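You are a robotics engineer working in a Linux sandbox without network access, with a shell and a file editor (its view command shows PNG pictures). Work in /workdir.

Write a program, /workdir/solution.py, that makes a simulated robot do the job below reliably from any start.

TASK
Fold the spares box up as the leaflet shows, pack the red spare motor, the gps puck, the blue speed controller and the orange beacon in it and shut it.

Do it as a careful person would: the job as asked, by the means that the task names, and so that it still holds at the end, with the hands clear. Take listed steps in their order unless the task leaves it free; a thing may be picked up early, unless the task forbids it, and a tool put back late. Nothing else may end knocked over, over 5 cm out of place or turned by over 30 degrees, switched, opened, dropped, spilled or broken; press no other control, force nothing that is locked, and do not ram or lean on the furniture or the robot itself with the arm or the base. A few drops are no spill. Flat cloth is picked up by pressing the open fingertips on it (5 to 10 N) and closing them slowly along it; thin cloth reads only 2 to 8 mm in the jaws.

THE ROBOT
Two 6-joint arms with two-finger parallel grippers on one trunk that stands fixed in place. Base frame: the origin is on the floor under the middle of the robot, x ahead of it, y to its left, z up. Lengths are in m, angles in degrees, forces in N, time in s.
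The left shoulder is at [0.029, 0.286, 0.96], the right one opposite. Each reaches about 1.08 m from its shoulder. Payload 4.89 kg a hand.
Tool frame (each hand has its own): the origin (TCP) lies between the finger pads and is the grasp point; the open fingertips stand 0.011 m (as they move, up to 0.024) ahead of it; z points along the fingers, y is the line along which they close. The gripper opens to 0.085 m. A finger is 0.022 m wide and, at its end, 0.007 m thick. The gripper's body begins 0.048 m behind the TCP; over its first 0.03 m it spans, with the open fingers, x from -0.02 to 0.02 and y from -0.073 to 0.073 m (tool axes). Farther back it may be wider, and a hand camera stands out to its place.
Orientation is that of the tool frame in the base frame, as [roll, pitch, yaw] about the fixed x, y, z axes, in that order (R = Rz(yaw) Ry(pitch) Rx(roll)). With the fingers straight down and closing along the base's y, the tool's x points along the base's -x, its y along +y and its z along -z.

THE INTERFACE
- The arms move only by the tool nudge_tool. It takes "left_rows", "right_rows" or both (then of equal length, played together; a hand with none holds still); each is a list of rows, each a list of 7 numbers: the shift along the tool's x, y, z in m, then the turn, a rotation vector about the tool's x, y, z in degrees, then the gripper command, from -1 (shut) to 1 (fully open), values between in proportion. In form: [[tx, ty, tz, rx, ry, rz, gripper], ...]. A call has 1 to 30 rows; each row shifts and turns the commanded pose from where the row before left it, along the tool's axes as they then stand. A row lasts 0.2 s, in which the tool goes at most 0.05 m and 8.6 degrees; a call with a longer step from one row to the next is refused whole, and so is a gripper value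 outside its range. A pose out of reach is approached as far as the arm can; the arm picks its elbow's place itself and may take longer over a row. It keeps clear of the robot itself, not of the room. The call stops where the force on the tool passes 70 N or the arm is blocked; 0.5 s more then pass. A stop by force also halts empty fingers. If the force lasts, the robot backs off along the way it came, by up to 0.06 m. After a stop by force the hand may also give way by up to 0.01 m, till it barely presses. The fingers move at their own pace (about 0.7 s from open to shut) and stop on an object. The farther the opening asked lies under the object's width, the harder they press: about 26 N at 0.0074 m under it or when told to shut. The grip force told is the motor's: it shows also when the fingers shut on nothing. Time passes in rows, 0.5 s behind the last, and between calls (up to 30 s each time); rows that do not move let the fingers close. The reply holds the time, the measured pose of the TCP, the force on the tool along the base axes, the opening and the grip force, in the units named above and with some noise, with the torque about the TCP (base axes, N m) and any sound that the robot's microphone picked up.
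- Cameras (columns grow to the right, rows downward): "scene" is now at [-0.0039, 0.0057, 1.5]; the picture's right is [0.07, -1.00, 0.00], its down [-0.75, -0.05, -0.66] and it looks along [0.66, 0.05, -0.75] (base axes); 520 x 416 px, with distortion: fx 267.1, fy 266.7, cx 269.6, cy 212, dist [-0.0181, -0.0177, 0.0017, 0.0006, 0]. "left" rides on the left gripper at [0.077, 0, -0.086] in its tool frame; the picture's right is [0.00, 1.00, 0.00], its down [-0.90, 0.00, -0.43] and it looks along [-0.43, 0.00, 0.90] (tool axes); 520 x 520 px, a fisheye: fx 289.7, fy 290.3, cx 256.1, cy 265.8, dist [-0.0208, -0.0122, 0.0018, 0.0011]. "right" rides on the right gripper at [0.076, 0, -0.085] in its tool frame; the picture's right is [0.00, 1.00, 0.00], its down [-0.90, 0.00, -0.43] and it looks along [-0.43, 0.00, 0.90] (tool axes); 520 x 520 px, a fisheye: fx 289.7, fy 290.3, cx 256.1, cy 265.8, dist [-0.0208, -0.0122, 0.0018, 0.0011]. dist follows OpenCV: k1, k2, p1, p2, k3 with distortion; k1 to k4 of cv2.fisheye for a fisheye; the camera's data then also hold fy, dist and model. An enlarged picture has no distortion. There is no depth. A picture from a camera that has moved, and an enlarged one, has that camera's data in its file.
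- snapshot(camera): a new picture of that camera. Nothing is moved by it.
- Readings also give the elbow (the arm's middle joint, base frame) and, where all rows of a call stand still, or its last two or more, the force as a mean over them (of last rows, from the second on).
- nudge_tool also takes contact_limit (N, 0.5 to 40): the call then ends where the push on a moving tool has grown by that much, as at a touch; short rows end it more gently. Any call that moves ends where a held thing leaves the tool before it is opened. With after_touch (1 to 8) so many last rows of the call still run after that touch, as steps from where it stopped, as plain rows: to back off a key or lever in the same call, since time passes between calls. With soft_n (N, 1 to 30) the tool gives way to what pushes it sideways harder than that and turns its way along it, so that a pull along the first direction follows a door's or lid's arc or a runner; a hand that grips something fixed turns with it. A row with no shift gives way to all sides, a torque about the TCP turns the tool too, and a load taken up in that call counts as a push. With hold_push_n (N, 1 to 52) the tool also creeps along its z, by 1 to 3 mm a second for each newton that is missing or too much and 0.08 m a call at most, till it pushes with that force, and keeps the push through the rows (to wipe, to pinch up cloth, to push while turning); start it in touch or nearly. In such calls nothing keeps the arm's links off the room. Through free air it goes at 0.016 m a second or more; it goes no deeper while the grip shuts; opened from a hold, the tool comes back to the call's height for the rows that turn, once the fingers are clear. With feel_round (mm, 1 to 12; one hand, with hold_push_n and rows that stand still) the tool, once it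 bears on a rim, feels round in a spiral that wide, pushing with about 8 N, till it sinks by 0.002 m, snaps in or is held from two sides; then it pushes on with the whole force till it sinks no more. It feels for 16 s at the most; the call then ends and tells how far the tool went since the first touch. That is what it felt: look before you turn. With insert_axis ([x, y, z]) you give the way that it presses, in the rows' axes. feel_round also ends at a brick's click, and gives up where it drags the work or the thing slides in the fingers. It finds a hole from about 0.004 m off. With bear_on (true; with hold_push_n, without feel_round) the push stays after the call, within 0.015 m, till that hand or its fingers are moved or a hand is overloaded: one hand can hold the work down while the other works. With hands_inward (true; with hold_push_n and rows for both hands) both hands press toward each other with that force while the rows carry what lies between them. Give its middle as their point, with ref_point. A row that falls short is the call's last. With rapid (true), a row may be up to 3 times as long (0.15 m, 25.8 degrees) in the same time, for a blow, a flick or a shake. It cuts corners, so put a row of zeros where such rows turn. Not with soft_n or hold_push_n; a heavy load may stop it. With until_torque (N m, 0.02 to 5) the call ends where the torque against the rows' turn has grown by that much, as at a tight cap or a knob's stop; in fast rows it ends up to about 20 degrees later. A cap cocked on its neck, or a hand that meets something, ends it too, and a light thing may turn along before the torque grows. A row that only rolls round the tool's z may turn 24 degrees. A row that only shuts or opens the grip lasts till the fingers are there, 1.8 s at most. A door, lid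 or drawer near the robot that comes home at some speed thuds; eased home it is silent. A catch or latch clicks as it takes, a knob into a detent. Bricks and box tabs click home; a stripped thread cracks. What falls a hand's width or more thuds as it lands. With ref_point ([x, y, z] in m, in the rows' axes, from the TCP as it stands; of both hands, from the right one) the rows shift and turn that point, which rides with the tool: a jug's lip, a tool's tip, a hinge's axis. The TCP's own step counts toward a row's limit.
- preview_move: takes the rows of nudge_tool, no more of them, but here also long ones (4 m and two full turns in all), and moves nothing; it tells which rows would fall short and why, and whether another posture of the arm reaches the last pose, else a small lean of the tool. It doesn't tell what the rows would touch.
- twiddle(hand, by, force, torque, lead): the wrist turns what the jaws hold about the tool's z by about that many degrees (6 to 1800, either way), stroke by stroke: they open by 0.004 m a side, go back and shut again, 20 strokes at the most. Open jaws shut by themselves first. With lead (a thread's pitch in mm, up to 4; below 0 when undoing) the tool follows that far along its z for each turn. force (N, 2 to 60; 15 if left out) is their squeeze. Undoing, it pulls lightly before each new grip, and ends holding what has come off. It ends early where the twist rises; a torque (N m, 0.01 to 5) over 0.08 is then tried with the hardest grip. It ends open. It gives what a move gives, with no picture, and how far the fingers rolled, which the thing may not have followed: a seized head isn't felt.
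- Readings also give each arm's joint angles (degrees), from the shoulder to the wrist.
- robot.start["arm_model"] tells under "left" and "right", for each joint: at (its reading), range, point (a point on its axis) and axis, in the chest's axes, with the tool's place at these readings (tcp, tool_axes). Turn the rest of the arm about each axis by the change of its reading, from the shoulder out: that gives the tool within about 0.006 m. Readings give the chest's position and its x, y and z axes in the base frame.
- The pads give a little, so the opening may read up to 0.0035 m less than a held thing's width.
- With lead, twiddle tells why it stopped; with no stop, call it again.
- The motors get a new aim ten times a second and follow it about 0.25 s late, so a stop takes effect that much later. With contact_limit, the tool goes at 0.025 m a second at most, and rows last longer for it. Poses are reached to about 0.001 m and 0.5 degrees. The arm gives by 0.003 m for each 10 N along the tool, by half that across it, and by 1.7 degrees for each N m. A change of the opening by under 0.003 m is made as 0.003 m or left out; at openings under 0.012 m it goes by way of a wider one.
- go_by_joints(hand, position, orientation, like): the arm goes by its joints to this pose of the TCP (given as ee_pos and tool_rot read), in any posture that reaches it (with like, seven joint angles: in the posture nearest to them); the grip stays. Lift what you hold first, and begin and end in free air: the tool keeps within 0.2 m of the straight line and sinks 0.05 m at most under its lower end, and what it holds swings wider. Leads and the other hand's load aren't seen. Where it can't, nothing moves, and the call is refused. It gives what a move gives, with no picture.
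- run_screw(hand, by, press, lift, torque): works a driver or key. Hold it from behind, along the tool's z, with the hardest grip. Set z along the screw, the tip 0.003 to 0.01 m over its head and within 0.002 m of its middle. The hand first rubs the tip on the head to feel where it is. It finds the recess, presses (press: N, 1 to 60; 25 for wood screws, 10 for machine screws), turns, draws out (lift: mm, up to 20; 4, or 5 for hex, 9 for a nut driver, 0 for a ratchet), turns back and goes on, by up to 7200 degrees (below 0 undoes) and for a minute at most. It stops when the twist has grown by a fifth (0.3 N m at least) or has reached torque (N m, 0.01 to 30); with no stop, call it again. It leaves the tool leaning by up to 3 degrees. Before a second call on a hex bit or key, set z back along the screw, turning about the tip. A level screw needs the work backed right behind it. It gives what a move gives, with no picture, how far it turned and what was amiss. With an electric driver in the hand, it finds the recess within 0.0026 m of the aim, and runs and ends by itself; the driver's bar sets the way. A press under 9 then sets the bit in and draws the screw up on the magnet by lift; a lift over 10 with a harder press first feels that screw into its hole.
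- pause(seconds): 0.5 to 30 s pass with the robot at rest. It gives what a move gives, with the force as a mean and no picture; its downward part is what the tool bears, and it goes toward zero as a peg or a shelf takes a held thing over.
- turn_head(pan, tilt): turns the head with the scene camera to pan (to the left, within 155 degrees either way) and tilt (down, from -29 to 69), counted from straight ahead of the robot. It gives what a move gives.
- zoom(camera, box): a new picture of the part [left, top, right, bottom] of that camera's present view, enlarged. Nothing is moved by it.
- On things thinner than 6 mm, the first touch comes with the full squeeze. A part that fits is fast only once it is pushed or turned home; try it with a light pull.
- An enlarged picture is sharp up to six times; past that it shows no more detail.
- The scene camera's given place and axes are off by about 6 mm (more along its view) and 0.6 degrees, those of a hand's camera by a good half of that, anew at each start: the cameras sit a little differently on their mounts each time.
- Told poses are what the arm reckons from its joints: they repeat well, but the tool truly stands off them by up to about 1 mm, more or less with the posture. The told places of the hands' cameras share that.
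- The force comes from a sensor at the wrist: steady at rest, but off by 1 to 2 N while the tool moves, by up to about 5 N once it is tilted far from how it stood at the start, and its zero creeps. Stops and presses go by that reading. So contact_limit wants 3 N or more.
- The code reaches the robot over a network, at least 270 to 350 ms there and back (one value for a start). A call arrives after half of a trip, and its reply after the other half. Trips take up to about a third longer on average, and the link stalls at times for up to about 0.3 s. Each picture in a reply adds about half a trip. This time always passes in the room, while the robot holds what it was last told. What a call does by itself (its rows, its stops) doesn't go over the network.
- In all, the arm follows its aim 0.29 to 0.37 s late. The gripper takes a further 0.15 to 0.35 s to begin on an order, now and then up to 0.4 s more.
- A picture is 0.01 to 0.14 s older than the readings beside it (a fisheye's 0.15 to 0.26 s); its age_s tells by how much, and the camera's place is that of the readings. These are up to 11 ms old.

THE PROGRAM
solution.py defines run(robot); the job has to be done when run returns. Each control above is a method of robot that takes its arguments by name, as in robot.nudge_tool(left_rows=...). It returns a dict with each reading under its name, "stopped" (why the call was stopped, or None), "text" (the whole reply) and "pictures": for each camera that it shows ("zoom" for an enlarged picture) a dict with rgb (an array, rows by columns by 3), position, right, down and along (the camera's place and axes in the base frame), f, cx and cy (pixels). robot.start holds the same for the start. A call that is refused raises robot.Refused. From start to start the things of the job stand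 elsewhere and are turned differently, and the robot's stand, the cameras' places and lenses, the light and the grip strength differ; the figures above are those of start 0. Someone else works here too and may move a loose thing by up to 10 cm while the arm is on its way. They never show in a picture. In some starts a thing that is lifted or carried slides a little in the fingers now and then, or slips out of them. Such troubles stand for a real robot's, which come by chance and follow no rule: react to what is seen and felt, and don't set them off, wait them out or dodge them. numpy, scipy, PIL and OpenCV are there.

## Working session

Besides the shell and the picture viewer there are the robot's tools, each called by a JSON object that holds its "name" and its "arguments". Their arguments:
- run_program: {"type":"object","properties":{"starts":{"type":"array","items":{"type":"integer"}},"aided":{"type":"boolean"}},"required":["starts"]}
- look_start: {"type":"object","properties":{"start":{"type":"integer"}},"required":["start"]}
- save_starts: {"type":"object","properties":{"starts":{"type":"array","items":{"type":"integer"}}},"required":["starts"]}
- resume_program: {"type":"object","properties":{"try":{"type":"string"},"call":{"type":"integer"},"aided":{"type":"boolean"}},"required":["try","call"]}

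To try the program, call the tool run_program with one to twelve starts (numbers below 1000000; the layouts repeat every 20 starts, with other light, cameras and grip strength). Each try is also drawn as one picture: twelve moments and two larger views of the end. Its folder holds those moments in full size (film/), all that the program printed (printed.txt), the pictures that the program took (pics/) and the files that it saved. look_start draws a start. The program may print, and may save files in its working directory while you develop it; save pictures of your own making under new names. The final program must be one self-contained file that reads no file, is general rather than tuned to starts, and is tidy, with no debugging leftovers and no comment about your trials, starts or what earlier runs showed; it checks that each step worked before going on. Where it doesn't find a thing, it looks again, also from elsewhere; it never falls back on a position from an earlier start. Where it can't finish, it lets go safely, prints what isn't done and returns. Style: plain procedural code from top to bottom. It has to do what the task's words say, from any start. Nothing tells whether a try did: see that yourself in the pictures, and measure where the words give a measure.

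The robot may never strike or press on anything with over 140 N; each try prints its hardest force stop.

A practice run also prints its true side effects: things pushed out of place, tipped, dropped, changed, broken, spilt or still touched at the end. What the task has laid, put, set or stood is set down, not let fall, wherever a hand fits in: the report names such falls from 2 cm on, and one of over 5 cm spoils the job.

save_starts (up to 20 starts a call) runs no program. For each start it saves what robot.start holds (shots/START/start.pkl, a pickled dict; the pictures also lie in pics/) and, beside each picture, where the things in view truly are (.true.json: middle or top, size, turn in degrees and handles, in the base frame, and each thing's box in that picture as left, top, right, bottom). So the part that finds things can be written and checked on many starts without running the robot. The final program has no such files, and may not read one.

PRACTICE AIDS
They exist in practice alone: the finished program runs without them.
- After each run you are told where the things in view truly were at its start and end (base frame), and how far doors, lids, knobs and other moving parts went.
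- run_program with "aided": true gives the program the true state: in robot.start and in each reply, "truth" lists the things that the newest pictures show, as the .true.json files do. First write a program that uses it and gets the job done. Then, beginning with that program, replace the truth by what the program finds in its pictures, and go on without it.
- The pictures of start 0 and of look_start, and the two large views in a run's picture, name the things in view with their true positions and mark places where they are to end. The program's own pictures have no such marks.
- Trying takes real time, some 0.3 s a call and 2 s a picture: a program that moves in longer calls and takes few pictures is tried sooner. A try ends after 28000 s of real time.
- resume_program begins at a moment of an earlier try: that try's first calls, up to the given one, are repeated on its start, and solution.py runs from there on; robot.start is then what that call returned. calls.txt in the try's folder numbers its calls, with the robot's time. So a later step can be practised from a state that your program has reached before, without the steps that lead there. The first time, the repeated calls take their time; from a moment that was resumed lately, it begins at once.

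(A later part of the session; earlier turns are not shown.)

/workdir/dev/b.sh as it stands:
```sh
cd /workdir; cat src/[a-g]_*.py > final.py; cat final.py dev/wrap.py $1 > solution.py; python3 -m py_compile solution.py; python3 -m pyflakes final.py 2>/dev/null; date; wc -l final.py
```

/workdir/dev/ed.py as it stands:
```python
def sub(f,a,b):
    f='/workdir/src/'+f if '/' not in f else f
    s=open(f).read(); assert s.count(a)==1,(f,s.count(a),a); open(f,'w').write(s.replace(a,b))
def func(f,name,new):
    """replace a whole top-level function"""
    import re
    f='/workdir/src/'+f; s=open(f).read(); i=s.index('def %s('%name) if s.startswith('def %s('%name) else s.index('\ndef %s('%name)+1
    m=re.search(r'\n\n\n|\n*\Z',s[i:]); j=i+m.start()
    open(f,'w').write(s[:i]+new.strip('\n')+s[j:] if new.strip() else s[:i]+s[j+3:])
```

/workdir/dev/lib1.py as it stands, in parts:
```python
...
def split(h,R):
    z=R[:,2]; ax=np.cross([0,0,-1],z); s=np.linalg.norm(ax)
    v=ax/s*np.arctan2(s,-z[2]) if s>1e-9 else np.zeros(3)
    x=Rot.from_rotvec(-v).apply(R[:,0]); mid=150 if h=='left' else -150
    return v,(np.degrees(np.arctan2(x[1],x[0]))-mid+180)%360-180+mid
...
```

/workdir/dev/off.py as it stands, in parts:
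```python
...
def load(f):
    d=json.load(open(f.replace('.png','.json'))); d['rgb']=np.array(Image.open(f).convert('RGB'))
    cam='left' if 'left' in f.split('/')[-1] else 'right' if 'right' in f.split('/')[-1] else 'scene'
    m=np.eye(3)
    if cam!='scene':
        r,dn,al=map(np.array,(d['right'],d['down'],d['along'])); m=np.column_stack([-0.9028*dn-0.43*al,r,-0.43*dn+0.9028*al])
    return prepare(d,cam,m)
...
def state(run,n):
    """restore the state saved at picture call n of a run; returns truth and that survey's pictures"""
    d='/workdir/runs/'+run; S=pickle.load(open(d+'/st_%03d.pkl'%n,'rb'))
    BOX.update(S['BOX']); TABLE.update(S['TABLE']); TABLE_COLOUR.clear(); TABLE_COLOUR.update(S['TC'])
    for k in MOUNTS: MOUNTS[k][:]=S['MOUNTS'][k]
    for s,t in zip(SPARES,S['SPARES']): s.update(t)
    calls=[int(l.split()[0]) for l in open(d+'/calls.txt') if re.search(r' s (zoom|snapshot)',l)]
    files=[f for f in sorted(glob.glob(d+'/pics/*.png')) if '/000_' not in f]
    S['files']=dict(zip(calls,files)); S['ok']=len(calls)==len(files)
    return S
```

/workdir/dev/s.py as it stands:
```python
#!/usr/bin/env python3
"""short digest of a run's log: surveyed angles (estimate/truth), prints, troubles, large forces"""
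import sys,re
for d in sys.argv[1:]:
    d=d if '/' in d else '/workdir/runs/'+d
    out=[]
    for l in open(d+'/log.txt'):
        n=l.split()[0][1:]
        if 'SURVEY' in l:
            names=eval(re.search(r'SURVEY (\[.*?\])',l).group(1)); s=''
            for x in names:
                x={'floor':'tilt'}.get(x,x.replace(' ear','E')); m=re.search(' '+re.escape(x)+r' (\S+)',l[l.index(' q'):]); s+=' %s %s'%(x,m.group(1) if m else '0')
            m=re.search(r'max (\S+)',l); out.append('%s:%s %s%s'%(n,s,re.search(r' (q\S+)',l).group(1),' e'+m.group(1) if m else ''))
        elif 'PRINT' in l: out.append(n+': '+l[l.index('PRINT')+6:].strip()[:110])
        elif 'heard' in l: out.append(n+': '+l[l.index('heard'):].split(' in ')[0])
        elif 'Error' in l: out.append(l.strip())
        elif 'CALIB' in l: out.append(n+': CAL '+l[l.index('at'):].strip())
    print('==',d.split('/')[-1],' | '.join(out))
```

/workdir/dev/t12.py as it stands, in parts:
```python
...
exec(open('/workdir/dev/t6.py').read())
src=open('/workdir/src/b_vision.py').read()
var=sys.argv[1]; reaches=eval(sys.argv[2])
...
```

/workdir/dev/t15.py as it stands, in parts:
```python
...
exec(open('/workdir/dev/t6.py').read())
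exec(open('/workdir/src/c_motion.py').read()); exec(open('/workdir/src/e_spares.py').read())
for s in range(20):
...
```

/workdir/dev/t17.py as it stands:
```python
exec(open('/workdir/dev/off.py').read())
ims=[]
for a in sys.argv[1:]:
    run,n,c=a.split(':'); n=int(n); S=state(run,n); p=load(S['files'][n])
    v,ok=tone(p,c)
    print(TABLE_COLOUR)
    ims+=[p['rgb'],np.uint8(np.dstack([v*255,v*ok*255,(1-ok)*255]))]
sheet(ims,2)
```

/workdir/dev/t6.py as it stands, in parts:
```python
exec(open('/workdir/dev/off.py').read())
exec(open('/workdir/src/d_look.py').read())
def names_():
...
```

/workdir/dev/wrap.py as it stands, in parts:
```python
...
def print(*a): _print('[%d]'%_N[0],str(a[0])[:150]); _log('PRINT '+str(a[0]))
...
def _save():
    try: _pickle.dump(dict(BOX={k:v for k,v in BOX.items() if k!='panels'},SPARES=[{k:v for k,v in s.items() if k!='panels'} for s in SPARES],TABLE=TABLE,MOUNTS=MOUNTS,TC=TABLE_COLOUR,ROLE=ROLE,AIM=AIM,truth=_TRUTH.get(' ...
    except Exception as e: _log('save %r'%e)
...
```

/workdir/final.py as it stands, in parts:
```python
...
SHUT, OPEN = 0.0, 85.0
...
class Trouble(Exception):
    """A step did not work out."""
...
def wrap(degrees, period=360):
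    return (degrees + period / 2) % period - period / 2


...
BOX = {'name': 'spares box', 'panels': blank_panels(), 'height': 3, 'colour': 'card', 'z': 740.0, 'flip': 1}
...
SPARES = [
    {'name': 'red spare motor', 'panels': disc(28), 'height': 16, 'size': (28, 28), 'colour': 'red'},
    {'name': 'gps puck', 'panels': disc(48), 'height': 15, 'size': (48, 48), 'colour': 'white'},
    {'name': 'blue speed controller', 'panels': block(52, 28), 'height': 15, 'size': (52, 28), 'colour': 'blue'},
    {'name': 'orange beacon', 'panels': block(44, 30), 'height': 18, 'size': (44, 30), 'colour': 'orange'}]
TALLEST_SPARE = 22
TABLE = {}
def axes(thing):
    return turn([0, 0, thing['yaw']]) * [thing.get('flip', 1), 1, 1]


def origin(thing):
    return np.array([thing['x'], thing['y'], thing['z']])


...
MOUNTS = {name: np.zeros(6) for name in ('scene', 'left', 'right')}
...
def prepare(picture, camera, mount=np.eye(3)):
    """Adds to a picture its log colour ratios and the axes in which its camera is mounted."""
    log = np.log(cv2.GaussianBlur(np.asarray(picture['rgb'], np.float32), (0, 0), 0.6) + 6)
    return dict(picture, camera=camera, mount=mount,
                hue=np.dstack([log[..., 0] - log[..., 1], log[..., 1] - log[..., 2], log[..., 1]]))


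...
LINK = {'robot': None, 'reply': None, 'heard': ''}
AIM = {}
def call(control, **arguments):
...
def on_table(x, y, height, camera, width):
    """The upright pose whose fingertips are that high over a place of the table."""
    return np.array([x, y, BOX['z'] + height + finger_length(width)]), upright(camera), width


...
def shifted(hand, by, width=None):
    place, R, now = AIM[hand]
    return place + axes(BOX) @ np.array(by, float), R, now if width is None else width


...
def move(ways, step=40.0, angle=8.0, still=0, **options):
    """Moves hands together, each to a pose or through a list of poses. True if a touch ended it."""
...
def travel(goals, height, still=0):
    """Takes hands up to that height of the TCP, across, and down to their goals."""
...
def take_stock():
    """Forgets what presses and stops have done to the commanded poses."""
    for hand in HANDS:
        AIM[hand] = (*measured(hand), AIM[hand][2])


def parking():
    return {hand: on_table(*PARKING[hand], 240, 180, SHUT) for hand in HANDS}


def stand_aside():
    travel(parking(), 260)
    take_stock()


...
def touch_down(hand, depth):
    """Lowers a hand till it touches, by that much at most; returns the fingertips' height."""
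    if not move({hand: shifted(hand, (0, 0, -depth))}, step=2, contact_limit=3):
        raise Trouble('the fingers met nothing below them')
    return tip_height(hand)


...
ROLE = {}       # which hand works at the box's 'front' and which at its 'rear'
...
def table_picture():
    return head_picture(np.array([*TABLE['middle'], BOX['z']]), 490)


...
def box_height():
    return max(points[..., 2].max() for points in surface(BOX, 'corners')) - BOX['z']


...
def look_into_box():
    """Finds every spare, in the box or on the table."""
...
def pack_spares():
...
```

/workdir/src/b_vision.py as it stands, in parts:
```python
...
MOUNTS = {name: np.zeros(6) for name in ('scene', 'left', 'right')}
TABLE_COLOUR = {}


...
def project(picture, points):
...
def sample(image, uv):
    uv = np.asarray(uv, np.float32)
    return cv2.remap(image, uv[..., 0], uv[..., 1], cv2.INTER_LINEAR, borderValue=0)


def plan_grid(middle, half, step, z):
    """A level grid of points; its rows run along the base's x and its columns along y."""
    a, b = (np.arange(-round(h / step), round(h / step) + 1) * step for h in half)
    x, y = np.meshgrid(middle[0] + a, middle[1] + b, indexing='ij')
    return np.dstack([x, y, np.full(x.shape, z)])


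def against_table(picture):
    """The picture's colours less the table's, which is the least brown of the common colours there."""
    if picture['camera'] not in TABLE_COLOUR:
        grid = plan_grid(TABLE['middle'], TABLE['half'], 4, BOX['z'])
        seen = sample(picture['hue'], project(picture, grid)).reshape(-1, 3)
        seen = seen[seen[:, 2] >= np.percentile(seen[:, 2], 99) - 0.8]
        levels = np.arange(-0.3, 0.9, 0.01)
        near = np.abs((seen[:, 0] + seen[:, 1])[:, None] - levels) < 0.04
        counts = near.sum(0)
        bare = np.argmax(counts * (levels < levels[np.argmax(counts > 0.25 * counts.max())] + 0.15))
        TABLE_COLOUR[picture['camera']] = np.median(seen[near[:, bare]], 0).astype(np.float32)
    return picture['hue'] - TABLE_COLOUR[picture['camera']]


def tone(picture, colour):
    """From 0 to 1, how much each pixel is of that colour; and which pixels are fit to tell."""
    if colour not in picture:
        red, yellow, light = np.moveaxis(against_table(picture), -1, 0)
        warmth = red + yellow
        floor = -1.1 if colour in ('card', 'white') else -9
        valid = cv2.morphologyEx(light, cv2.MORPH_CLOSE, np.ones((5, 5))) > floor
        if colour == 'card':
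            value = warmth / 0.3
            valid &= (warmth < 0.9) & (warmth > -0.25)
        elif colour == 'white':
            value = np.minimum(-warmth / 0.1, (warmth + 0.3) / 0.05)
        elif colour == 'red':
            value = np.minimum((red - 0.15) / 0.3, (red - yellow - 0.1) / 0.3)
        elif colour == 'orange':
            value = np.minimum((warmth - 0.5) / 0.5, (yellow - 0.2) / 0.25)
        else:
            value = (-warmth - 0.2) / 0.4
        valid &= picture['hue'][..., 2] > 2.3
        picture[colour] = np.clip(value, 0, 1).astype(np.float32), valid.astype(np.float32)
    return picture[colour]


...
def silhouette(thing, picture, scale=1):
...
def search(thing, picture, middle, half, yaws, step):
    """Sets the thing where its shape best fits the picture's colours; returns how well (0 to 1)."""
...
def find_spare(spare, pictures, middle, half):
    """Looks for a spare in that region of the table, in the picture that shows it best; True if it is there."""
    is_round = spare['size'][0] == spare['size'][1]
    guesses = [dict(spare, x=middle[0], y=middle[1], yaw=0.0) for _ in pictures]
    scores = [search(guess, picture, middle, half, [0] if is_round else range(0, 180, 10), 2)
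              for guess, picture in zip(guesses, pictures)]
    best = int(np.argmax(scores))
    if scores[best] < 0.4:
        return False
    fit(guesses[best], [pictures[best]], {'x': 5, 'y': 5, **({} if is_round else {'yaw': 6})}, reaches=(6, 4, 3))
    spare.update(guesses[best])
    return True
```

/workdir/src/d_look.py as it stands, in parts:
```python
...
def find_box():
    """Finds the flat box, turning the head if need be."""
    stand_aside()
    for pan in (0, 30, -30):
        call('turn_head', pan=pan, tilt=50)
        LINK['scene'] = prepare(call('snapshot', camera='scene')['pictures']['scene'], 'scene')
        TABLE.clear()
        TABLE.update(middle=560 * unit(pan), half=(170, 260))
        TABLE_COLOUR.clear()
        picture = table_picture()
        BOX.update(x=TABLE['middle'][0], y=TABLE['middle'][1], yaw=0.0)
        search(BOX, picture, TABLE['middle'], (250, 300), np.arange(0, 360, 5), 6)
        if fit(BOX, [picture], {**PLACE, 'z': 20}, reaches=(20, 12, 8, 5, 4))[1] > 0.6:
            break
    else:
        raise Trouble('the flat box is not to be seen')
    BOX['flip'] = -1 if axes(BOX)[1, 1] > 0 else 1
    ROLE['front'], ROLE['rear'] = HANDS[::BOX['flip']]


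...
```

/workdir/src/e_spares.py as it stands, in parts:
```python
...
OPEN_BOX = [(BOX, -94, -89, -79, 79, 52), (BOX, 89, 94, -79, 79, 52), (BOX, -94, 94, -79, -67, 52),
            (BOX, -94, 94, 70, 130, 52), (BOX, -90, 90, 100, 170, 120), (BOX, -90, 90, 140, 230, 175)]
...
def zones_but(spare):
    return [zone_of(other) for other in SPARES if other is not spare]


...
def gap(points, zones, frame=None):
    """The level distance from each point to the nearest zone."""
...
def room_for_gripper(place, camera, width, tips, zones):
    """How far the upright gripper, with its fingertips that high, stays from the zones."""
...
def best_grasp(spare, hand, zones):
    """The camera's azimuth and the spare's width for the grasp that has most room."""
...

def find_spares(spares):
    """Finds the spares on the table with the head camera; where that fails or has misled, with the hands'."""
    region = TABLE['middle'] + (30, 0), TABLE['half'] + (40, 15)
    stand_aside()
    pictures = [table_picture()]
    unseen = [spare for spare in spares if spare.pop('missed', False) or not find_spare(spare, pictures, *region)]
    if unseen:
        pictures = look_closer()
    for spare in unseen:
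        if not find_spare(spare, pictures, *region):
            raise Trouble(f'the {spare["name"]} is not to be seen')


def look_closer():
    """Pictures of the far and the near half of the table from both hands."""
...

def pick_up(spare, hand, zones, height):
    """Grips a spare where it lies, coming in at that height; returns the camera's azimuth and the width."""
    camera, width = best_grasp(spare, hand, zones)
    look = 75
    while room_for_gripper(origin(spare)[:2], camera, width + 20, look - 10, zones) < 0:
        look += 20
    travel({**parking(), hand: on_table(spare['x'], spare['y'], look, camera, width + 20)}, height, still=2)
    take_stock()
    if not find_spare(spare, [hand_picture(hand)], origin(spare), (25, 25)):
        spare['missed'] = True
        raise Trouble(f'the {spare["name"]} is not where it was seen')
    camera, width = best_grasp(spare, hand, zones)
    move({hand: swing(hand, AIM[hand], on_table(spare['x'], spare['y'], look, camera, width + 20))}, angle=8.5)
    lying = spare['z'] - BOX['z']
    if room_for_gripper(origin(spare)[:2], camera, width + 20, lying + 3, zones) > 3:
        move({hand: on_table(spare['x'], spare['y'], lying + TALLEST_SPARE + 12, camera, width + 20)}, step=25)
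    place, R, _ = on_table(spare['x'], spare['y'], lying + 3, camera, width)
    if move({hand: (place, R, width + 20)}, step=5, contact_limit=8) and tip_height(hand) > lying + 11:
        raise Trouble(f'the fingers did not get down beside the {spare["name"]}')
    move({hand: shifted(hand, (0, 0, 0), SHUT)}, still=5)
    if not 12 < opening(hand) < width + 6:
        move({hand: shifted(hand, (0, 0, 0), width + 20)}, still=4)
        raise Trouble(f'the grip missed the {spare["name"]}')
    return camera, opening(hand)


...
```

```bash
cd /workdir; cat > /tmp/e2.py <<'E'
import sys; sys.path.insert(0,'dev')
from ed import *
func('b_vision.py','against_table','''
def table_colour(picture):
    """The table's colour. Until the box's place is known, that is the least brown of the common colours there."""
    uv = project(picture, plan_grid(TABLE['middle'], TABLE['half'], 4, BOX['z']))
    seen = sample(picture['hue'], uv).reshape(-1, 3)
    if picture['camera'] != 'scene':
        seen = seen[sample(cv2.dilate(silhouette(BOX, picture), np.ones((9, 9))), uv).ravel() == 0]
    seen = seen[seen[:, 2] >= np.percentile(seen[:, 2], 99) - 0.8]
    levels = np.arange(-0.3, 0.9, 0.01)
    near = np.abs((seen[:, 0] + seen[:, 1])[:, None] - levels) < 0.04
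    counts = near.sum(0)
    if picture['camera'] == 'scene':
        counts *= levels < levels[np.argmax(counts > 0.25 * counts.max())] + 0.15
    return np.median(seen[near[:, np.argmax(counts)]], 0).astype(np.float32)


def against_table(picture):
    """The picture's colours less the table's. The exposure of a hand's camera changes from view to view."""
    if 'table' not in picture:
        known = picture['camera'] == 'scene' and 'colour' in TABLE
        picture['table'] = TABLE['colour'] if known else table_colour(picture)
        TABLE.setdefault('colour', picture['table'])
    return picture['hue'] - picture['table']
''')
sub('b_vision.py','TABLE_COLOUR = {}\n','')
sub('d_look.py','        TABLE_COLOUR.clear()\n','')
sub('dev/wrap.py','TC=TABLE_COLOUR,','')
sub('dev/off.py',"TABLE_COLOUR.clear(); TABLE_COLOUR.update(S['TC'])","TABLE.update(colour=S['TC']['scene']) if 'scene' in S.get('TC',{}) else 0")
sub('dev/t17.py',"print(TABLE_COLOUR)","print(p['table'])")
E
python3 /tmp/e2.py; cat > dev/t19.py <<'E'
exec(open('/workdir/dev/off.py').read())
rows=[]
for d in sorted(glob.glob('/workdir/runs/04[1-4]_start*')):
    run=d.split('/')[-1]
    ns=sorted(int(f[-7:-4]) for f in glob.glob(d+'/st_*.pkl'))
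    S0=state(run,ns[-1]); TC=S0['TC']
    if not S0['ok']: continue
    log=open(d+'/log.txt').read()
    sp={int(m.group(1)) for m in re.finditer(r'\[(\d+) \d+\] SPARE',log)}
    use=set()
    for n in sp:
        use.add(n)
        if re.search(r'\[%d \d+\] SPARE \w+ left4'%n,log): use|={n-1,n-3,n-4}
    for n in sorted(use):
        if n not in S0['files']: continue
        S=state(run,n); p=load(S0['files'][n]); A=against_table(p)
        for s in SPARES:
            t=S['truth'].get(s['name']) if S['truth'] else None
            if not t or t.get('tilt',0)>10: continue
            c=1000*np.array(t['centre']); zz=BOX['z']+(3 if c[2]-BOX['z']>s['height']/2+3.5 and np.abs(local_:=(c-origin(BOX))@axes(BOX))[:2].max()<90 else 0)
            g=dict(s,x=c[0],y=c[1],z=zz,yaw=t['yaw'])
            m=cv2.erode(silhouette(g,p),np.ones((3,3)))>0
            m&=p['hue'][...,2]>2.3
            if m.sum()<30: continue
            rows.append((run,n,p['camera'],s['colour'],int(m.sum()),np.median(A[m],0),p['table']-TC.get(p['camera'],p['table']),np.median(p['rgb'][m],0),c,S0['files'][n],float(np.mean(tone(p,s['colour'])[0][m])),bool(np.abs((c-origin(BOX))@axes(BOX))[:2].max()<90)))
pickle.dump(rows,open('/tmp/rows.pkl','wb')); print(len(rows))
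import matplotlib
E
python3 dev/t19.py 2>&1 | tail -3
```

```text
  File "/workdir/dev/t19.py", line 27, in <module>
    import matplotlib
ModuleNotFoundError: No module named 'matplotlib'
```

```bash
cd /workdir; sed -i '$d' dev/t19.py; cat > dev/t20.py <<'E'
import pickle,numpy as np,cv2
from PIL import Image
np.set_printoptions(precision=2,suppress=True,linewidth=200)
R=pickle.load(open('/tmp/rows.pkl','rb')); print(len(R))
d=np.array([r[6] for r in R if r[2]!='scene']); print('table diff pct',np.percentile(d,[0,1,50,99,100],axis=0).T)
for r in R:
    if np.abs(r[6][:2]).max()>0.06 and 'start21' not in r[0]: print('  odd',r[0],r[1],r[2],r[6])
im=np.full((700,900,3),255,np.uint8)
P=lambda a,b:(int(400+a*250),int(400-b*250))
cv2.line(im,P(-2,0),P(2,0),(200,200,200));cv2.line(im,P(0,-2),P(0,2),(200,200,200))
for k in np.arange(-1.5,2,.5): cv2.putText(im,'%.1f'%k,P(k,-0.06),0,.4,(0,0,0)); cv2.putText(im,'%.1f'%k,P(-.12,k),0,.4,(0,0,0))
C={'red':(220,0,0),'orange':(255,150,0),'blue':(0,0,255),'white':(0,160,0)}
for r in R: cv2.circle(im,P(*r[5][:2]),3,C[r[3]],-1 if r[2]=='scene' else 1)
Image.fromarray(im).save('/workdir/pics/m.png')
for c in C:
  for cam in (0,1):
    t=np.array([r[10] for r in R if r[3]==c and (r[2]=='scene')==cam]); print(c,'scene' if cam else 'hand',len(t),np.percentile(t,[0,2,5,10,25,50]))
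E
python3 dev/t20.py
```

```text
2139
table diff pct [[-0.21 -0.2   0.    0.01  0.01]
 [-0.2  -0.16  0.    0.01  0.01]
 [-0.32 -0.21 -0.03  0.24  0.25]]
red hand 288 [0.   0.   0.   0.   0.77 0.85]
red scene 225 [0.14 0.77 0.79 0.81 0.85 0.88]
orange hand 317 [0.   0.   0.   0.   0.23 0.69]
orange scene 225 [0.31 0.55 0.8  0.84 0.87 0.89]
blue hand 300 [0.   0.   0.   0.   0.41 0.56]
blue scene 225 [0.46 0.53 0.57 0.58 0.6  0.63]
white hand 334 [0.   0.07 0.35 0.61 0.79 0.84]
white scene 225 [0.61 0.71 0.77 0.78 0.83 0.89]
```

View /workdir/pics/m.png

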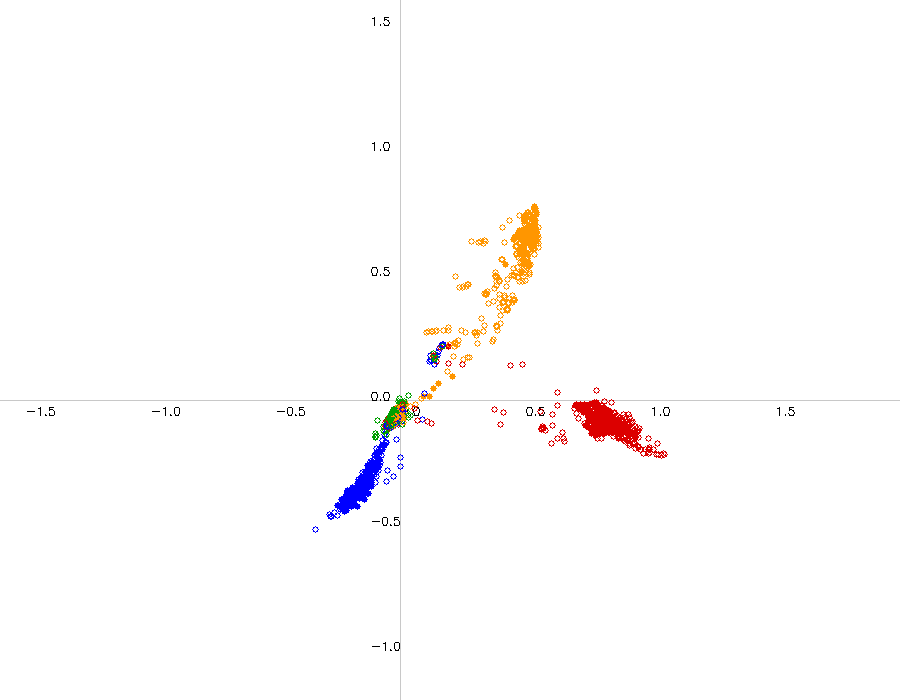

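```bash
cd /workdir; python3 - <<'E'
import sys; sys.path.insert(0,'dev')
from ed import *
sub('b_vision.py',"value = (-warmth - 0.2) / 0.4","value = (-warmth - 0.22) / 0.25")
sub('b_vision.py',"value = np.minimum((warmth - 0.5) / 0.5, (yellow - 0.2) / 0.25)","value = np.minimum((warmth - 0.45) / 0.35, (yellow - 0.2) / 0.2)")
E
cat > dev/t21.py <<'E'
exec(open('/workdir/dev/off.py').read())
out=[]; _s=search; last=[]
def search(*a):
    r=_s(*a); last.append(r); return r
for d in sorted(glob.glob('/workdir/runs/'+sys.argv[1]+'_start*')):
    run=d.split('/')[-1]
    ns=sorted(int(f[-7:-4]) for f in glob.glob(d+'/st_*.pkl'))
    S0=state(run,ns[-1])
    if not S0['ok']: continue
    log=open(d+'/log.txt').read(); cache={}
    ev=[(int(m.group(1)),m.group(2),m.group(3),m.group(4)) for m in re.finditer(r'\[(\d+) \d+\] SPARE (\w+) ([a-z]+)(\d?) ',log)]
    for n,c,cam,k in ev:
        S=state(run,n); who=S['who']; s=[q for q in SPARES if q['colour']==c][0]; t=S['truth'].get(s['name'])
        idx=[n] if k!='4' else [n-4,n-3,n-1,n]
        for i in idx:
            if i not in cache: cache[i]=load(S0['files'][i])
        P=[cache[i] for i in idx]
        if 'pick_up' in who: kind,reg='close',(origin(s),(25,25))
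        elif 'look_into_box' in who: kind,reg='box',(origin(BOX),(90,75)); s['z']=BOX['z']+3
        else: kind,reg=('table' if cam=='scene' else 'closer'),(TABLE['middle']+(30,0),TABLE['half']+(40,15)); s['z']=BOX['z']
        if kind=='table' and len([o for o in out if o[0]==run and o[2]=='table' and o[3]==c])>=3: continue
        last.clear(); r=find_spare(s,P,*reg)
        there=err=None
        if t:
            tc=1000*np.array(t['centre'][:2]); there=bool((np.abs(tc-reg[0][:2])<np.array(reg[1])+5).all()); err=float(np.linalg.norm(origin(s)[:2]-tc))
        out.append((run,n,kind,c,r,max(last),there,err))
pickle.dump(out,open('/tmp/ev_%s.pkl'%sys.argv[2],'wb'))
E
cat > dev/t22.py <<'E'
import pickle,glob,numpy as np
np.set_printoptions(precision=2,suppress=True,linewidth=200)
O=sum([pickle.load(open(f,'rb')) for f in glob.glob('/tmp/ev_*.pkl')],[])
for kind in ('close','box','table','closer'):
    for c in ('red','white','blue','orange'):
        A=[o for o in O if o[2]==kind and o[3]==c]; y=[o for o in A if o[6]]; n=[o[5] for o in A if o[6] is False]
        print(kind,c,len(y),'score',np.percentile([o[5] for o in y],[0,5,50]),'err',np.percentile([o[7] for o in y if o[4]],[50,95,100]),'absent',len(n),np.round(max(n+[0]),2))
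for o in O:
    if o[6] and (o[5]<0.45 or o[7]>8) or (not o[6] and o[5]>0.3): print(o[:5],np.round(o[5],2),o[6],o[7] and round(o[7]))
E
(python3 dev/t21.py '04[123]' a & python3 dev/t21.py 044 b; wait) 2>&1 | tail -5; python3 dev/t22.py
```

```text
close red 40 score [0.66 0.67 0.68] err [2.1  3.87 4.1 ] absent 0 0
close white 32 score [0.83 0.83 0.85] err [1.47 2.81 3.94] absent 3 0.41
close blue 41 score [0.55 0.63 0.71] err [1.25 3.69 4.07] absent 0 0
close orange 43 score [0.62 0.71 0.81] err [1.67 3.71 3.82] absent 0 0
box red 115 score [0.79 0.8  0.83] err [2.98 4.11 4.65] absent 31 0.0
box white 88 score [0.7  0.71 0.75] err [1.6  3.62 4.67] absent 58 0.21
box blue 61 score [0.52 0.55 0.75] err [1.15 4.16 4.83] absent 85 0.0
box orange 24 score [0.86 0.87 0.88] err [1.98 3.72 3.86] absent 122 0.08
table red 97 score [0.64 0.65 0.71] err [2.5  4.32 4.72] absent 0 0
table white 107 score [0.53 0.75 0.78] err [ 2.5   5.76 46.43] absent 0 0
table blue 110 score [0.52 0.54 0.6 ] err [2.54 4.36 5.08] absent 0 0
table orange 110 score [0.4 0.7 0.8] err [ 2.52  3.73 16.59] absent 0 0
closer red 13 score [0.61 0.61 0.67] err [1.82 3.14 3.26] absent 0 0
closer white 13 score [0.73 0.74 0.76] err [1.58 2.46 2.61] absent 0 0
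closer blue 14 score [0.38 0.38 0.63] err [2.43 4.9  6.06] absent 0 0
closer orange 21 score [0.35 0.44 0.75] err [1.9  4.94 4.95] absent 0 0
('044_start20', 289, 'closer', 'orange', True) 0.44 True 2
('044_start26', 323, 'closer', 'orange', False) 0.35 True 1
('044_start29', 303, 'closer', 'blue', False) 0.38 True 3
('044_start33', 328, 'closer', 'blue', False) 0.38 True 2
('041_start5', 239, 'table', 'orange', True) 0.41 True 17
('041_start5', 255, 'table', 'orange', False) 0.4 True 1
('043_start8', 288, 'table', 'white', True) 0.53 True 46
('043_start8', 304, 'close', 'white', False) 0.35 False 46
('043_start8', 310, 'close', 'white', True) 0.41 False 2
```

```bash
cd /workdir; cat > /tmp/e3.py <<'E'
import sys; sys.path.insert(0,'dev')
from ed import *
sub('b_vision.py',"    if scores[best] < 0.4:\n","    if scores[best] < (0.4 if spare['colour'] == 'white' else 0.25):\n")
func('e_spares.py','find_spares','''
def find_spares(spares):
    """Finds the spares on the table with the head camera; where that fails or has misled, with the hands'."""
    region = TABLE['middle'] + (30, 0), TABLE['half'] + (40, 15)
    stand_aside()
    from_head, from_hands = [table_picture()], []
    for spare in spares:
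        found = find_spare(spare, from_head, *region)
        if spare.pop('missed', False) or not found:
            from_hands = from_hands or look_closer()
            if not find_spare(spare, from_hands, *region) and not found:
                raise Trouble(f'the {spare["name"]} is not to be seen')
''')
E
python3 /tmp/e3.py; cat > dev/t23.py <<'E'
exec(open('/workdir/dev/off.py').read())
for _f in ('c_motion','d_look','e_spares','f_fold','g_main'): exec(open('/workdir/src/%s.py'%_f).read())
O=sum([pickle.load(open(f,'rb')) for f in glob.glob('/tmp/ev_*.pkl')],[]); res=[]
for run,n,kind,c,*_ in O:
    if kind!='close': continue
    S=state(run,n); s=[q for q in SPARES if q['colour']==c][0]; hand='left' if 'left' in S['files'][n] else 'right'
    zones=zones_but(s)+(OPEN_BOX if BOX['back']>8 else [(BOX,-140,140,-133,308,box_height())])
    cam,w=best_grasp(s,hand,zones); res.append((round(float(room_for_gripper(origin(s)[:2],cam,w+20,3,zones)),1),run,n,c,w))
print(sorted(res)[:10])
E
python3 dev/t23.py; grep -n "resume\|st_" dev/*.py | grep -v "^dev/t\|wrap\|off" | head
```

```text
[(10.3, '042_start16', 350, 'orange', 30), (15.5, '041_start8', 222, 'red', 28), (15.5, '044_start29', 355, 'orange', 30), (16.9, '044_start33', 21, 'red', 28), (17.0, '042_start13', 20, 'red', 28), (17.1, '041_start13', 20, 'red', 28), (18.3, '041_start12', 284, 'red', 28), (19.5, '044_start22', 263, 'red', 28), (20.3, '044_start27', 310, 'white', 48), (21.2, '044_start32', 338, 'blue', 28)]
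```

```bash
cd /workdir; cat > /tmp/e4.py <<'E'
import sys; sys.path.insert(0,'dev')
from ed import *
sub('e_spares.py','''def pick_up(spare, hand, zones, height):''','''def draw_clear(spare, hand, camera, zones):
    """Draws a spare, with the fingertips on its top, away from what leaves no room to grip it."""
    start = origin(spare)[:2]
    way = max(map(unit, range(0, 360, 15)), key=lambda d: gap(start + 10 * d, zones) + gap(start + 30 * d, zones))
    move({hand: shifted(hand, (0, 0, 0), SHUT)}, still=4)
    move({hand: on_table(*(start + 4 * way), TALLEST_SPARE + 10, camera, SHUT)}, step=25)
    touch_down(hand, 20)
    place, R, _ = AIM[hand]
    move({hand: (place + [*(25 * way), 0], R, SHUT)}, step=5, hold_push_n=3)
    move({hand: shifted(hand, (0, 0, 60))}, step=20)


def pick_up(spare, hand, zones, height):''')
sub('e_spares.py','''    lying = spare['z'] - BOX['z']
    if room_for_gripper(origin(spare)[:2], camera, width + 20, lying + 3, zones) > 3:
        move({hand: on_table(spare['x'], spare['y'], lying + TALLEST_SPARE + 12, camera, width + 20)}, step=25)
''','''    lying = spare['z'] - BOX['z']
    room = room_for_gripper(origin(spare)[:2], camera, width + 20, lying + 3, zones)
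    if room < 0:
        draw_clear(spare, hand, camera, zones)
        raise Trouble(f'the {spare["name"]} had to be drawn clear')
    if room > 3:
        move({hand: on_table(spare['x'], spare['y'], lying + TALLEST_SPARE + 12, camera, width + 20)}, step=25)
''')
E
python3 /tmp/e4.py; grep -n "SPARE orange right1 True\|stand_back" runs/044_start22/log.txt | tail -4 | cut -c1-120; sed -n '310,320p' runs/044_start22/calls.txt | cut -c1-100
```

```text
252:[287 601] travel:533<stand_back:652 |l 0.1,-40.1,214.9 e 0.1,-0.1,-0.1 F 0.3,-0.8,-1.1 w0 |r -0.2,190.5,215.2 e -0.2
270:[302 632] travel:533<stand_back:652 |l -0.4,-40.1,215.2 e -0.3,-0.0,0.2 F 0.2,-0.3,-0.9 w0 |r 0.5,189.9,215.1 e 0.4,
287:[317 664] travel:533<stand_back:652 |l 0.0,-40.6,214.9 e 0.0,-0.7,-0.1 F 0.1,-0.4,-1.1 w0 |r 0.8,189.7,215.0 e 0.6,-
309:[338 718] travel:533<stand_back:652 |l 0.1,-40.5,260.3 e -0.0,-0.5,0.3 F 0.4,-0.5,-1.0 w0 |r -0.8,190.8,260.3 e -0.7
310 644.2 s nudge_tool
311 646.3 s nudge_tool
312 648.8 s nudge_tool
313 652.9 s nudge_tool
314 655.1 s nudge_tool
315 657.5 s nudge_tool
316 659.0 s nudge_tool
317 663.5 s nudge_tool
318 663.7 s zoom
319 664.2 s snapshot
320 666.7 s nudge_tool
```

```bash
cd /workdir; cat > dev/x_resume.py <<'E'
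def _restore(run,n):
    S=_pickle.loads(_STATE)
    BOX.update(S['BOX']); TABLE.update(S['TABLE']); ROLE.update(S['ROLE'])
    if 'TC' in S: TABLE['colour']=S['TC']['scene']
    for k in MOUNTS: MOUNTS[k][:]=S['MOUNTS'][k]
    for s,t in zip(SPARES,S['SPARES']): s.update(t)
    AIM.update(S['AIM']); take_stock(); LINK['heard']='click click'
    LINK['scene']=prepare(call('snapshot',camera='scene')['pictures']['scene'],'scene')
E
cat > /tmp/x1.py <<'E'
def _shove(spare,goal):
    hand='right'; cam=BOX['yaw']+90; cam+=180*(abs(wrap(cam+90))>90)
    start=origin(spare)[:2]; g=(origin(BOX)+axes(BOX)@[*goal,0])[:2]
    travel({**parking(),hand:on_table(*start,75,cam,SHUT)},230)
    move({hand:on_table(*start,32,cam,SHUT)},step=25); touch_down(hand,20)
    place,R,_=AIM[hand]
    move({hand:(np.array([*g,place[2]]),R,SHUT)},step=5,hold_push_n=3)
    move({hand:shifted(hand,(0,0,60))},step=20); take_stock()
    look_into_box()
def _run(robot):
    LINK.update(robot=robot,reply=robot.start); _restore(0,0)
    look_into_box()
    _shove(SPARES[0],(76,58)); _shove(SPARES[1],(-66,48))
    pack_spares()
E
mk(){ python3 -c "print('_STATE=',open('runs/$1/st_$2.pkl','rb').read())" > /tmp/st.py; cat /tmp/st.py dev/x_resume.py $3 > /tmp/x.py; sh dev/b.sh /tmp/x.py; }; declare -f mk > dev/mk.sh; mk 044_start22 289 /tmp/x1.py
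```

```text
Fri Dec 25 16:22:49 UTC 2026
1387 final.py
```

{"name": "resume_program", "arguments": {"try": "044_start22", "call": 287, "aided": true}}

```text
start 22: the program ran to its end; ended at 768 s after 85 calls; force stops 0; side effects: none; picture: runs/045_start22/film.png
truly, at the start (base frame, m): spares box middle [0.529, 0.071, 0.741], turned -176.0 degrees; red spare motor middle [0.662, -0.229, 0.751], turned 39.0 degrees; spares box inside top [0.529, 0.069, 0.743], turned -176.0 degrees; gps puck middle [0.754, -0.094, 0.749], turned -155.0 degrees; blue speed controller middle [0.755, 0.121, 0.748], turned 7.0 degrees; orange beacon middle [0.639, 0.31, 0.749], turned -103.0 degrees; spares box lid flap middle [0.548, -0.217, 0.741], turned to 0.0 degrees (shut 90.0, open 0.0); spares box left lid wing middle [0.647, -0.122, 0.741], turned to 0.0 degrees (shut 90.0, open 0.0); spares box lid middle [0.542, -0.126, 0.741], turned to 0.0 degrees (shut 90.0, open 0.0); spares box inner wall middle [0.519, 0.227, 0.741], turned to 0.0 degrees (shut 90.0, open 0.0); spares box right lid wing middle [0.436, -0.136, 0.741], turned to 0.0 degrees (shut 90.0, open 0.0); spares box wall top middle [0.521, 0.2, 0.741], turned to -0.0 degrees (shut 90.0, open 0.0); spares box left front ear middle [0.638, 0.18, 0.741], turned to -0.0 degrees (shut 90.0, open 0.0); spares box front wall middle [0.523, 0.172, 0.741], turned to -0.0 degrees (shut 90.0, open 0.0); spares box left back ear middle [0.651, -0.022, 0.741], turned to 0.0 degrees (shut 90.0, open 0.0); spares box back wall middle [0.536, -0.03, 0.741], turned to -0.0 degrees (shut 90.0, open 0.0)
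truly, at the end (base frame, m): spares box middle [0.523, 0.065, 0.741], turned 180.0 degrees; red spare motor middle [0.465, 0.026, 0.754], turned 114.0 degrees; spares box inside top [0.523, 0.064, 0.743], turned 180.0 degrees; gps puck middle [0.571, 0.034, 0.752], turned -80.0 degrees; blue speed controller middle [0.485, 0.089, 0.751], turned -90.0 degrees; orange beacon middle [0.551, 0.094, 0.752], turned -90.0 degrees; spares box lid flap middle [0.521, -0.153, 0.888], turned to 57.1 degrees (shut 90.0, open 0.0); spares box lid middle [0.522, -0.102, 0.821], turned to 0.3 degrees (shut 90.0, open 0.0); spares box right lid wing middle [0.438, -0.092, 0.837], turned to 101.2 degrees (shut 90.0, open 0.0); spares box left lid wing middle [0.605, -0.093, 0.837], turned to 101.2 degrees (shut 90.0, open 0.0); spares box wall top middle [0.523, 0.139, 0.791], turned to 88.0 degrees (shut 90.0, open 0.0); spares box inner wall middle [0.523, 0.135, 0.767], turned to 91.2 degrees (shut 90.0, open 0.0); spares box front wall middle [0.523, 0.142, 0.766], turned to 89.4 degrees (shut 90.0, open 0.0); spares box right side middle [0.431, 0.066, 0.766], turned to 89.5 degrees (shut 90.0, open 0.0); spares box left side middle [0.614, 0.065, 0.766], turned to 89.6 degrees (shut 90.0, open 0.0); spares box back wall middle [0.522, -0.03, 0.758], turned to 41.1 degrees (shut 90.0, open 0.0)
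truly, parts that move: spares box lid flap turns from 90 (shut) to 0 (open) degrees: 0 at the start, 0 to 98.5 on the way, 57.1 at the end; spares box left lid wing turns from 90 (shut) to 0 (open) degrees: 0 at the start, 0 to 169.9 on the way, 101.2 at the end; spares box lid turns from 90 (shut) to 0 (open) degrees: 0 at the start, -0.1 to 0.9 on the way, 0.3 at the end; spares box inner wall turns from 90 (shut) to 0 (open) degrees: 0 at the start, 0 to 107.8 on the way, 91.2 at the end; spares box right lid wing turns from 90 (shut) to 0 (open) degrees: 0 at the start, 0 to 170 on the way, 101.2 at the end; spares box wall top turns from 90 (shut) to 0 (open) degrees: -0 at the start, -0 to 99 on the way, 88 at the end; spares box left front ear turns from 90 (shut) to 0 (open) degrees: -0 at the start, -27.9 to 148.8 on the way, 89.6 at the end; spares box front wall turns from 90 (shut) to 0 (open) degrees: -0 at the start, -0.2 to 90.7 on the way, 89.4 at the end
[39] While packing: the red spare motor had to be drawn clear.
[52] While packing: the gps puck had to be drawn clear.
end t 767.0
```

```bash
cd /workdir; grep -h "SPARE red\|SPARE white\|draw_clear\|PRINT" runs/045_start22/log.txt | cut -c1-125 | head -36
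```

```text
[4 603] SPARE red left1 True at 484,25 err -0.4,-2.4,0.0 true [0.484, 0.027, 0.754] tilt 0
[4 603] SPARE white left1 True at 550,36 err 0.3,-0.3,0.0 true [0.55, 0.036, 0.752] tilt 0
[14 624] SPARE red left1 True at 447,7 err -0.8,-2.7,0.0 true [0.448, 0.01, 0.754] tilt 0
[14 624] SPARE white left1 True at 550,36 err 0.4,-0.4,0.0 true [0.55, 0.036, 0.752] tilt 0
[24 644] SPARE red left1 True at 447,8 err -0.7,-2.4,0.0 true [0.448, 0.01, 0.754] tilt 0
[24 644] SPARE white left1 True at 587,16 err 0.2,-1.4,0.0 true [0.587, 0.017, 0.752] tilt 0
[29 653] SPARE red left1 True at 447,8 err -0.7,-2.1,0.0 true [0.448, 0.01, 0.754] tilt 0
[29 653] SPARE white left1 True at 587,15 err 0.1,-1.6,0.0 true [0.587, 0.017, 0.752] tilt 0
[33 662] SPARE red left1 True at 449,11 err 0.5,0.8,0.0 true [0.448, 0.01, 0.754] tilt 0
[35 666] draw_clear:829<pick_up:853 |l 74.2,54.0,92.2 e 0.4,-0.4,0.0 F -0.1,-0.4,-1.2 w0
[36 668] draw_clear:830<pick_up:853 |l 71.7,51.4,30.9 e 0.7,-0.2,-1.1 F -0.1,-0.8,-0.8 w0
[37 670] touch_down:578<draw_clear:831 |l 71.8,51.2,25.0 e 0.8,-0.4,0.0 F 0.4,-1.0,-0.4 w0 True
[38 672] draw_clear:833<pick_up:853 |l 53.8,35.0,24.9 e 0.4,1.0,-0.1 F 1.7,1.1,3.4 w0
[39 673] draw_clear:834<pick_up:853 |l 53.7,33.6,83.4 e 0.4,-0.3,-1.6 F 0.3,-0.5,-1.2 w0
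[39 673] PRINT While packing: the red spare motor had to be drawn clear.
[42 677] SPARE red left1 True at 464,23 err -0.9,-2.5,0.0 true [0.465, 0.026, 0.754] tilt 0
[42 677] SPARE white left1 True at 587,15 err 0.2,-1.9,0.0 true [0.587, 0.017, 0.752] tilt 0
[46 688] SPARE white left1 True at 588,17 err 0.5,0.3,0.0 true [0.587, 0.017, 0.752] tilt 0
[48 692] draw_clear:829<pick_up:853 |l -65.3,47.8,67.7 e -0.1,0.3,0.1 F 0.4,-0.1,-1.0 w0
[49 694] draw_clear:830<pick_up:853 |l -62.7,44.8,32.1 e -0.4,0.0,0.1 F 0.1,-0.4,-1.0 w0
[50 696] touch_down:578<draw_clear:831 |l -62.2,44.9,20.3 e 0.1,0.1,0.0 F -0.2,-0.4,-0.2 w0 True
[51 698] draw_clear:833<pick_up:853 |l -46.5,27.7,20.6 e -1.8,0.5,0.3 F -0.6,0.9,3.0 w0
[52 699] draw_clear:834<pick_up:853 |l -44.7,27.3,77.8 e -0.1,0.2,-2.5 F 0.0,-0.7,-1.4 w0
[52 699] PRINT While packing: the gps puck had to be drawn clear.
[55 704] SPARE red left1 True at 464,24 err -1.1,-2.1,0.0 true [0.465, 0.026, 0.754] tilt 0
[55 704] SPARE white left1 True at 571,34 err -0.0,0.1,0.0 true [0.571, 0.034, 0.752] tilt 0
[70 735] SPARE red left1 True at 464,24 err -1.0,-2.1,0.0 true [0.465, 0.026, 0.754] tilt 0
[70 735] SPARE white left1 True at 571,34 err -0.1,0.4,0.0 true [0.571, 0.034, 0.752] tilt 0
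[85 767] SPARE red left1 True at 464,24 err -1.3,-2.3,0.0 true [0.465, 0.026, 0.754] tilt 0
[85 767] SPARE white left1 True at 571,34 err -0.4,-0.3,0.0 true [0.571, 0.034, 0.752] tilt 0
```

```bash
cd /workdir; cat > /tmp/e5.py <<'E'
import sys; sys.path.insert(0,'dev')
from ed import *
sub('e_spares.py','''    room = room_for_gripper(origin(spare)[:2], camera, width + 20, lying + 3, zones)
    if room < 0:
        draw_clear(spare, hand, camera, zones)
        raise Trouble(f'the {spare["name"]} had to be drawn clear')
    if room > 3:
        move({hand: on_table(spare['x'], spare['y'], lying + TALLEST_SPARE + 12, camera, width + 20)}, step=25)
''','''    if room_for_gripper(origin(spare)[:2], camera, width + 20, lying + 3, zones) < 2:
        draw_clear(spare, hand, camera, zones)
        raise Trouble(f'the {spare["name"]} had to be drawn clear')
    move({hand: on_table(spare['x'], spare['y'], lying + TALLEST_SPARE + 12, camera, width + 20)}, step=25)
''')
E
python3 /tmp/e5.py; sh dev/b.sh; cat dev/t14.py; python3 - <<'E'
import re
s=open('/workdir/final.py').read()
for n in re.findall(r'^def (\w+)|^([A-Z_]+) =',s,re.M):
    n=n[0] or n[1]
    if len(re.findall(r'\b'+n+r'\b',s))<2: print('unused',n)
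print([i+1 for i,l in enumerate(s.splitlines()) if len(l)>120])
E
```

```text
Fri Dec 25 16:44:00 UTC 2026
1385 final.py
"""replay calibrations and surveys offline with the current vision"""
__name__='x'
exec(open('/workdir/dev/t6.py').read())
def err(T):
    M=names_(); Fr=frames(BOX); D=[]
    for nm,t in M.items():
        if t in T and nm in ('front','back','side+','side-'):
            part=BOX['panels'][nm]; R,p=Fr[part['parent']]; D.append((R@part['crease']+p-1000*np.array(T[t]['pivot']))@axes(BOX))
    return np.abs(np.array(D)[:,:2]).max() if D else -1
for run in sys.argv[1:]:
    out=run[:3]+'/'+run[9:]
    for k in MOUNTS: MOUNTS[k][:]=0
    for l in open('/workdir/runs/'+run+'/log.txt'):
        if 'CALIB' not in l and 'SURVEY' not in l: continue
        n=int(l.split()[0][1:]); keep={k:v.copy() for k,v in MOUNTS.items()}; S=state(run,n)
        for k in MOUNTS: MOUNTS[k][:]=keep[k]
        if 'CALIB' in l:
            P=[load(S['files'][k]) for k in range(n-6,n+1) if k in S['files']][-5:]
            search(BOX, P[0], origin(BOX), (40, 40), [BOX['yaw']], 3)
            fit(BOX, P, PLACE, cameras=True, reaches=(20, 14, 10, 8, 8, 8))
            q=fit(BOX, P[2:], {}, cameras=True, reaches=(6, 4, 3, 2))[1]
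            out+=' | C q%.2f e%.1f'%(q,err(S['truth'])); continue
        names=eval(re.search(r'SURVEY (\[.*?\])',l).group(1)); P=[load(S['files'][k]) for k in (n-2,n-1,n)]
        if BOX['front']>80: BOX['front']=90.
        locate(P)
        for name in names: sweep(name,np.arange(-20 if 'ear' in name else 0,131,4),P)
        q=fit(BOX, P, {**PLACE, **{name: 4 for name in names}}, reaches=(5, 3, 2))[1]
        M=names_(); out+=' | '+' '.join('%.0f/%s'%(BOX[k],'%.0f'%t if (t:=S['truth'].get(M.get(k),{}).get('now')) is not None else '') for k in names)+' q%.0f e%.1f'%(100*q,err(S['truth']))
        B=dict(BOX); locate(P[:1]); out+=' h%.1f'%np.linalg.norm(origin(BOX)-origin(B))
    print(out,flush=True)
[]
```

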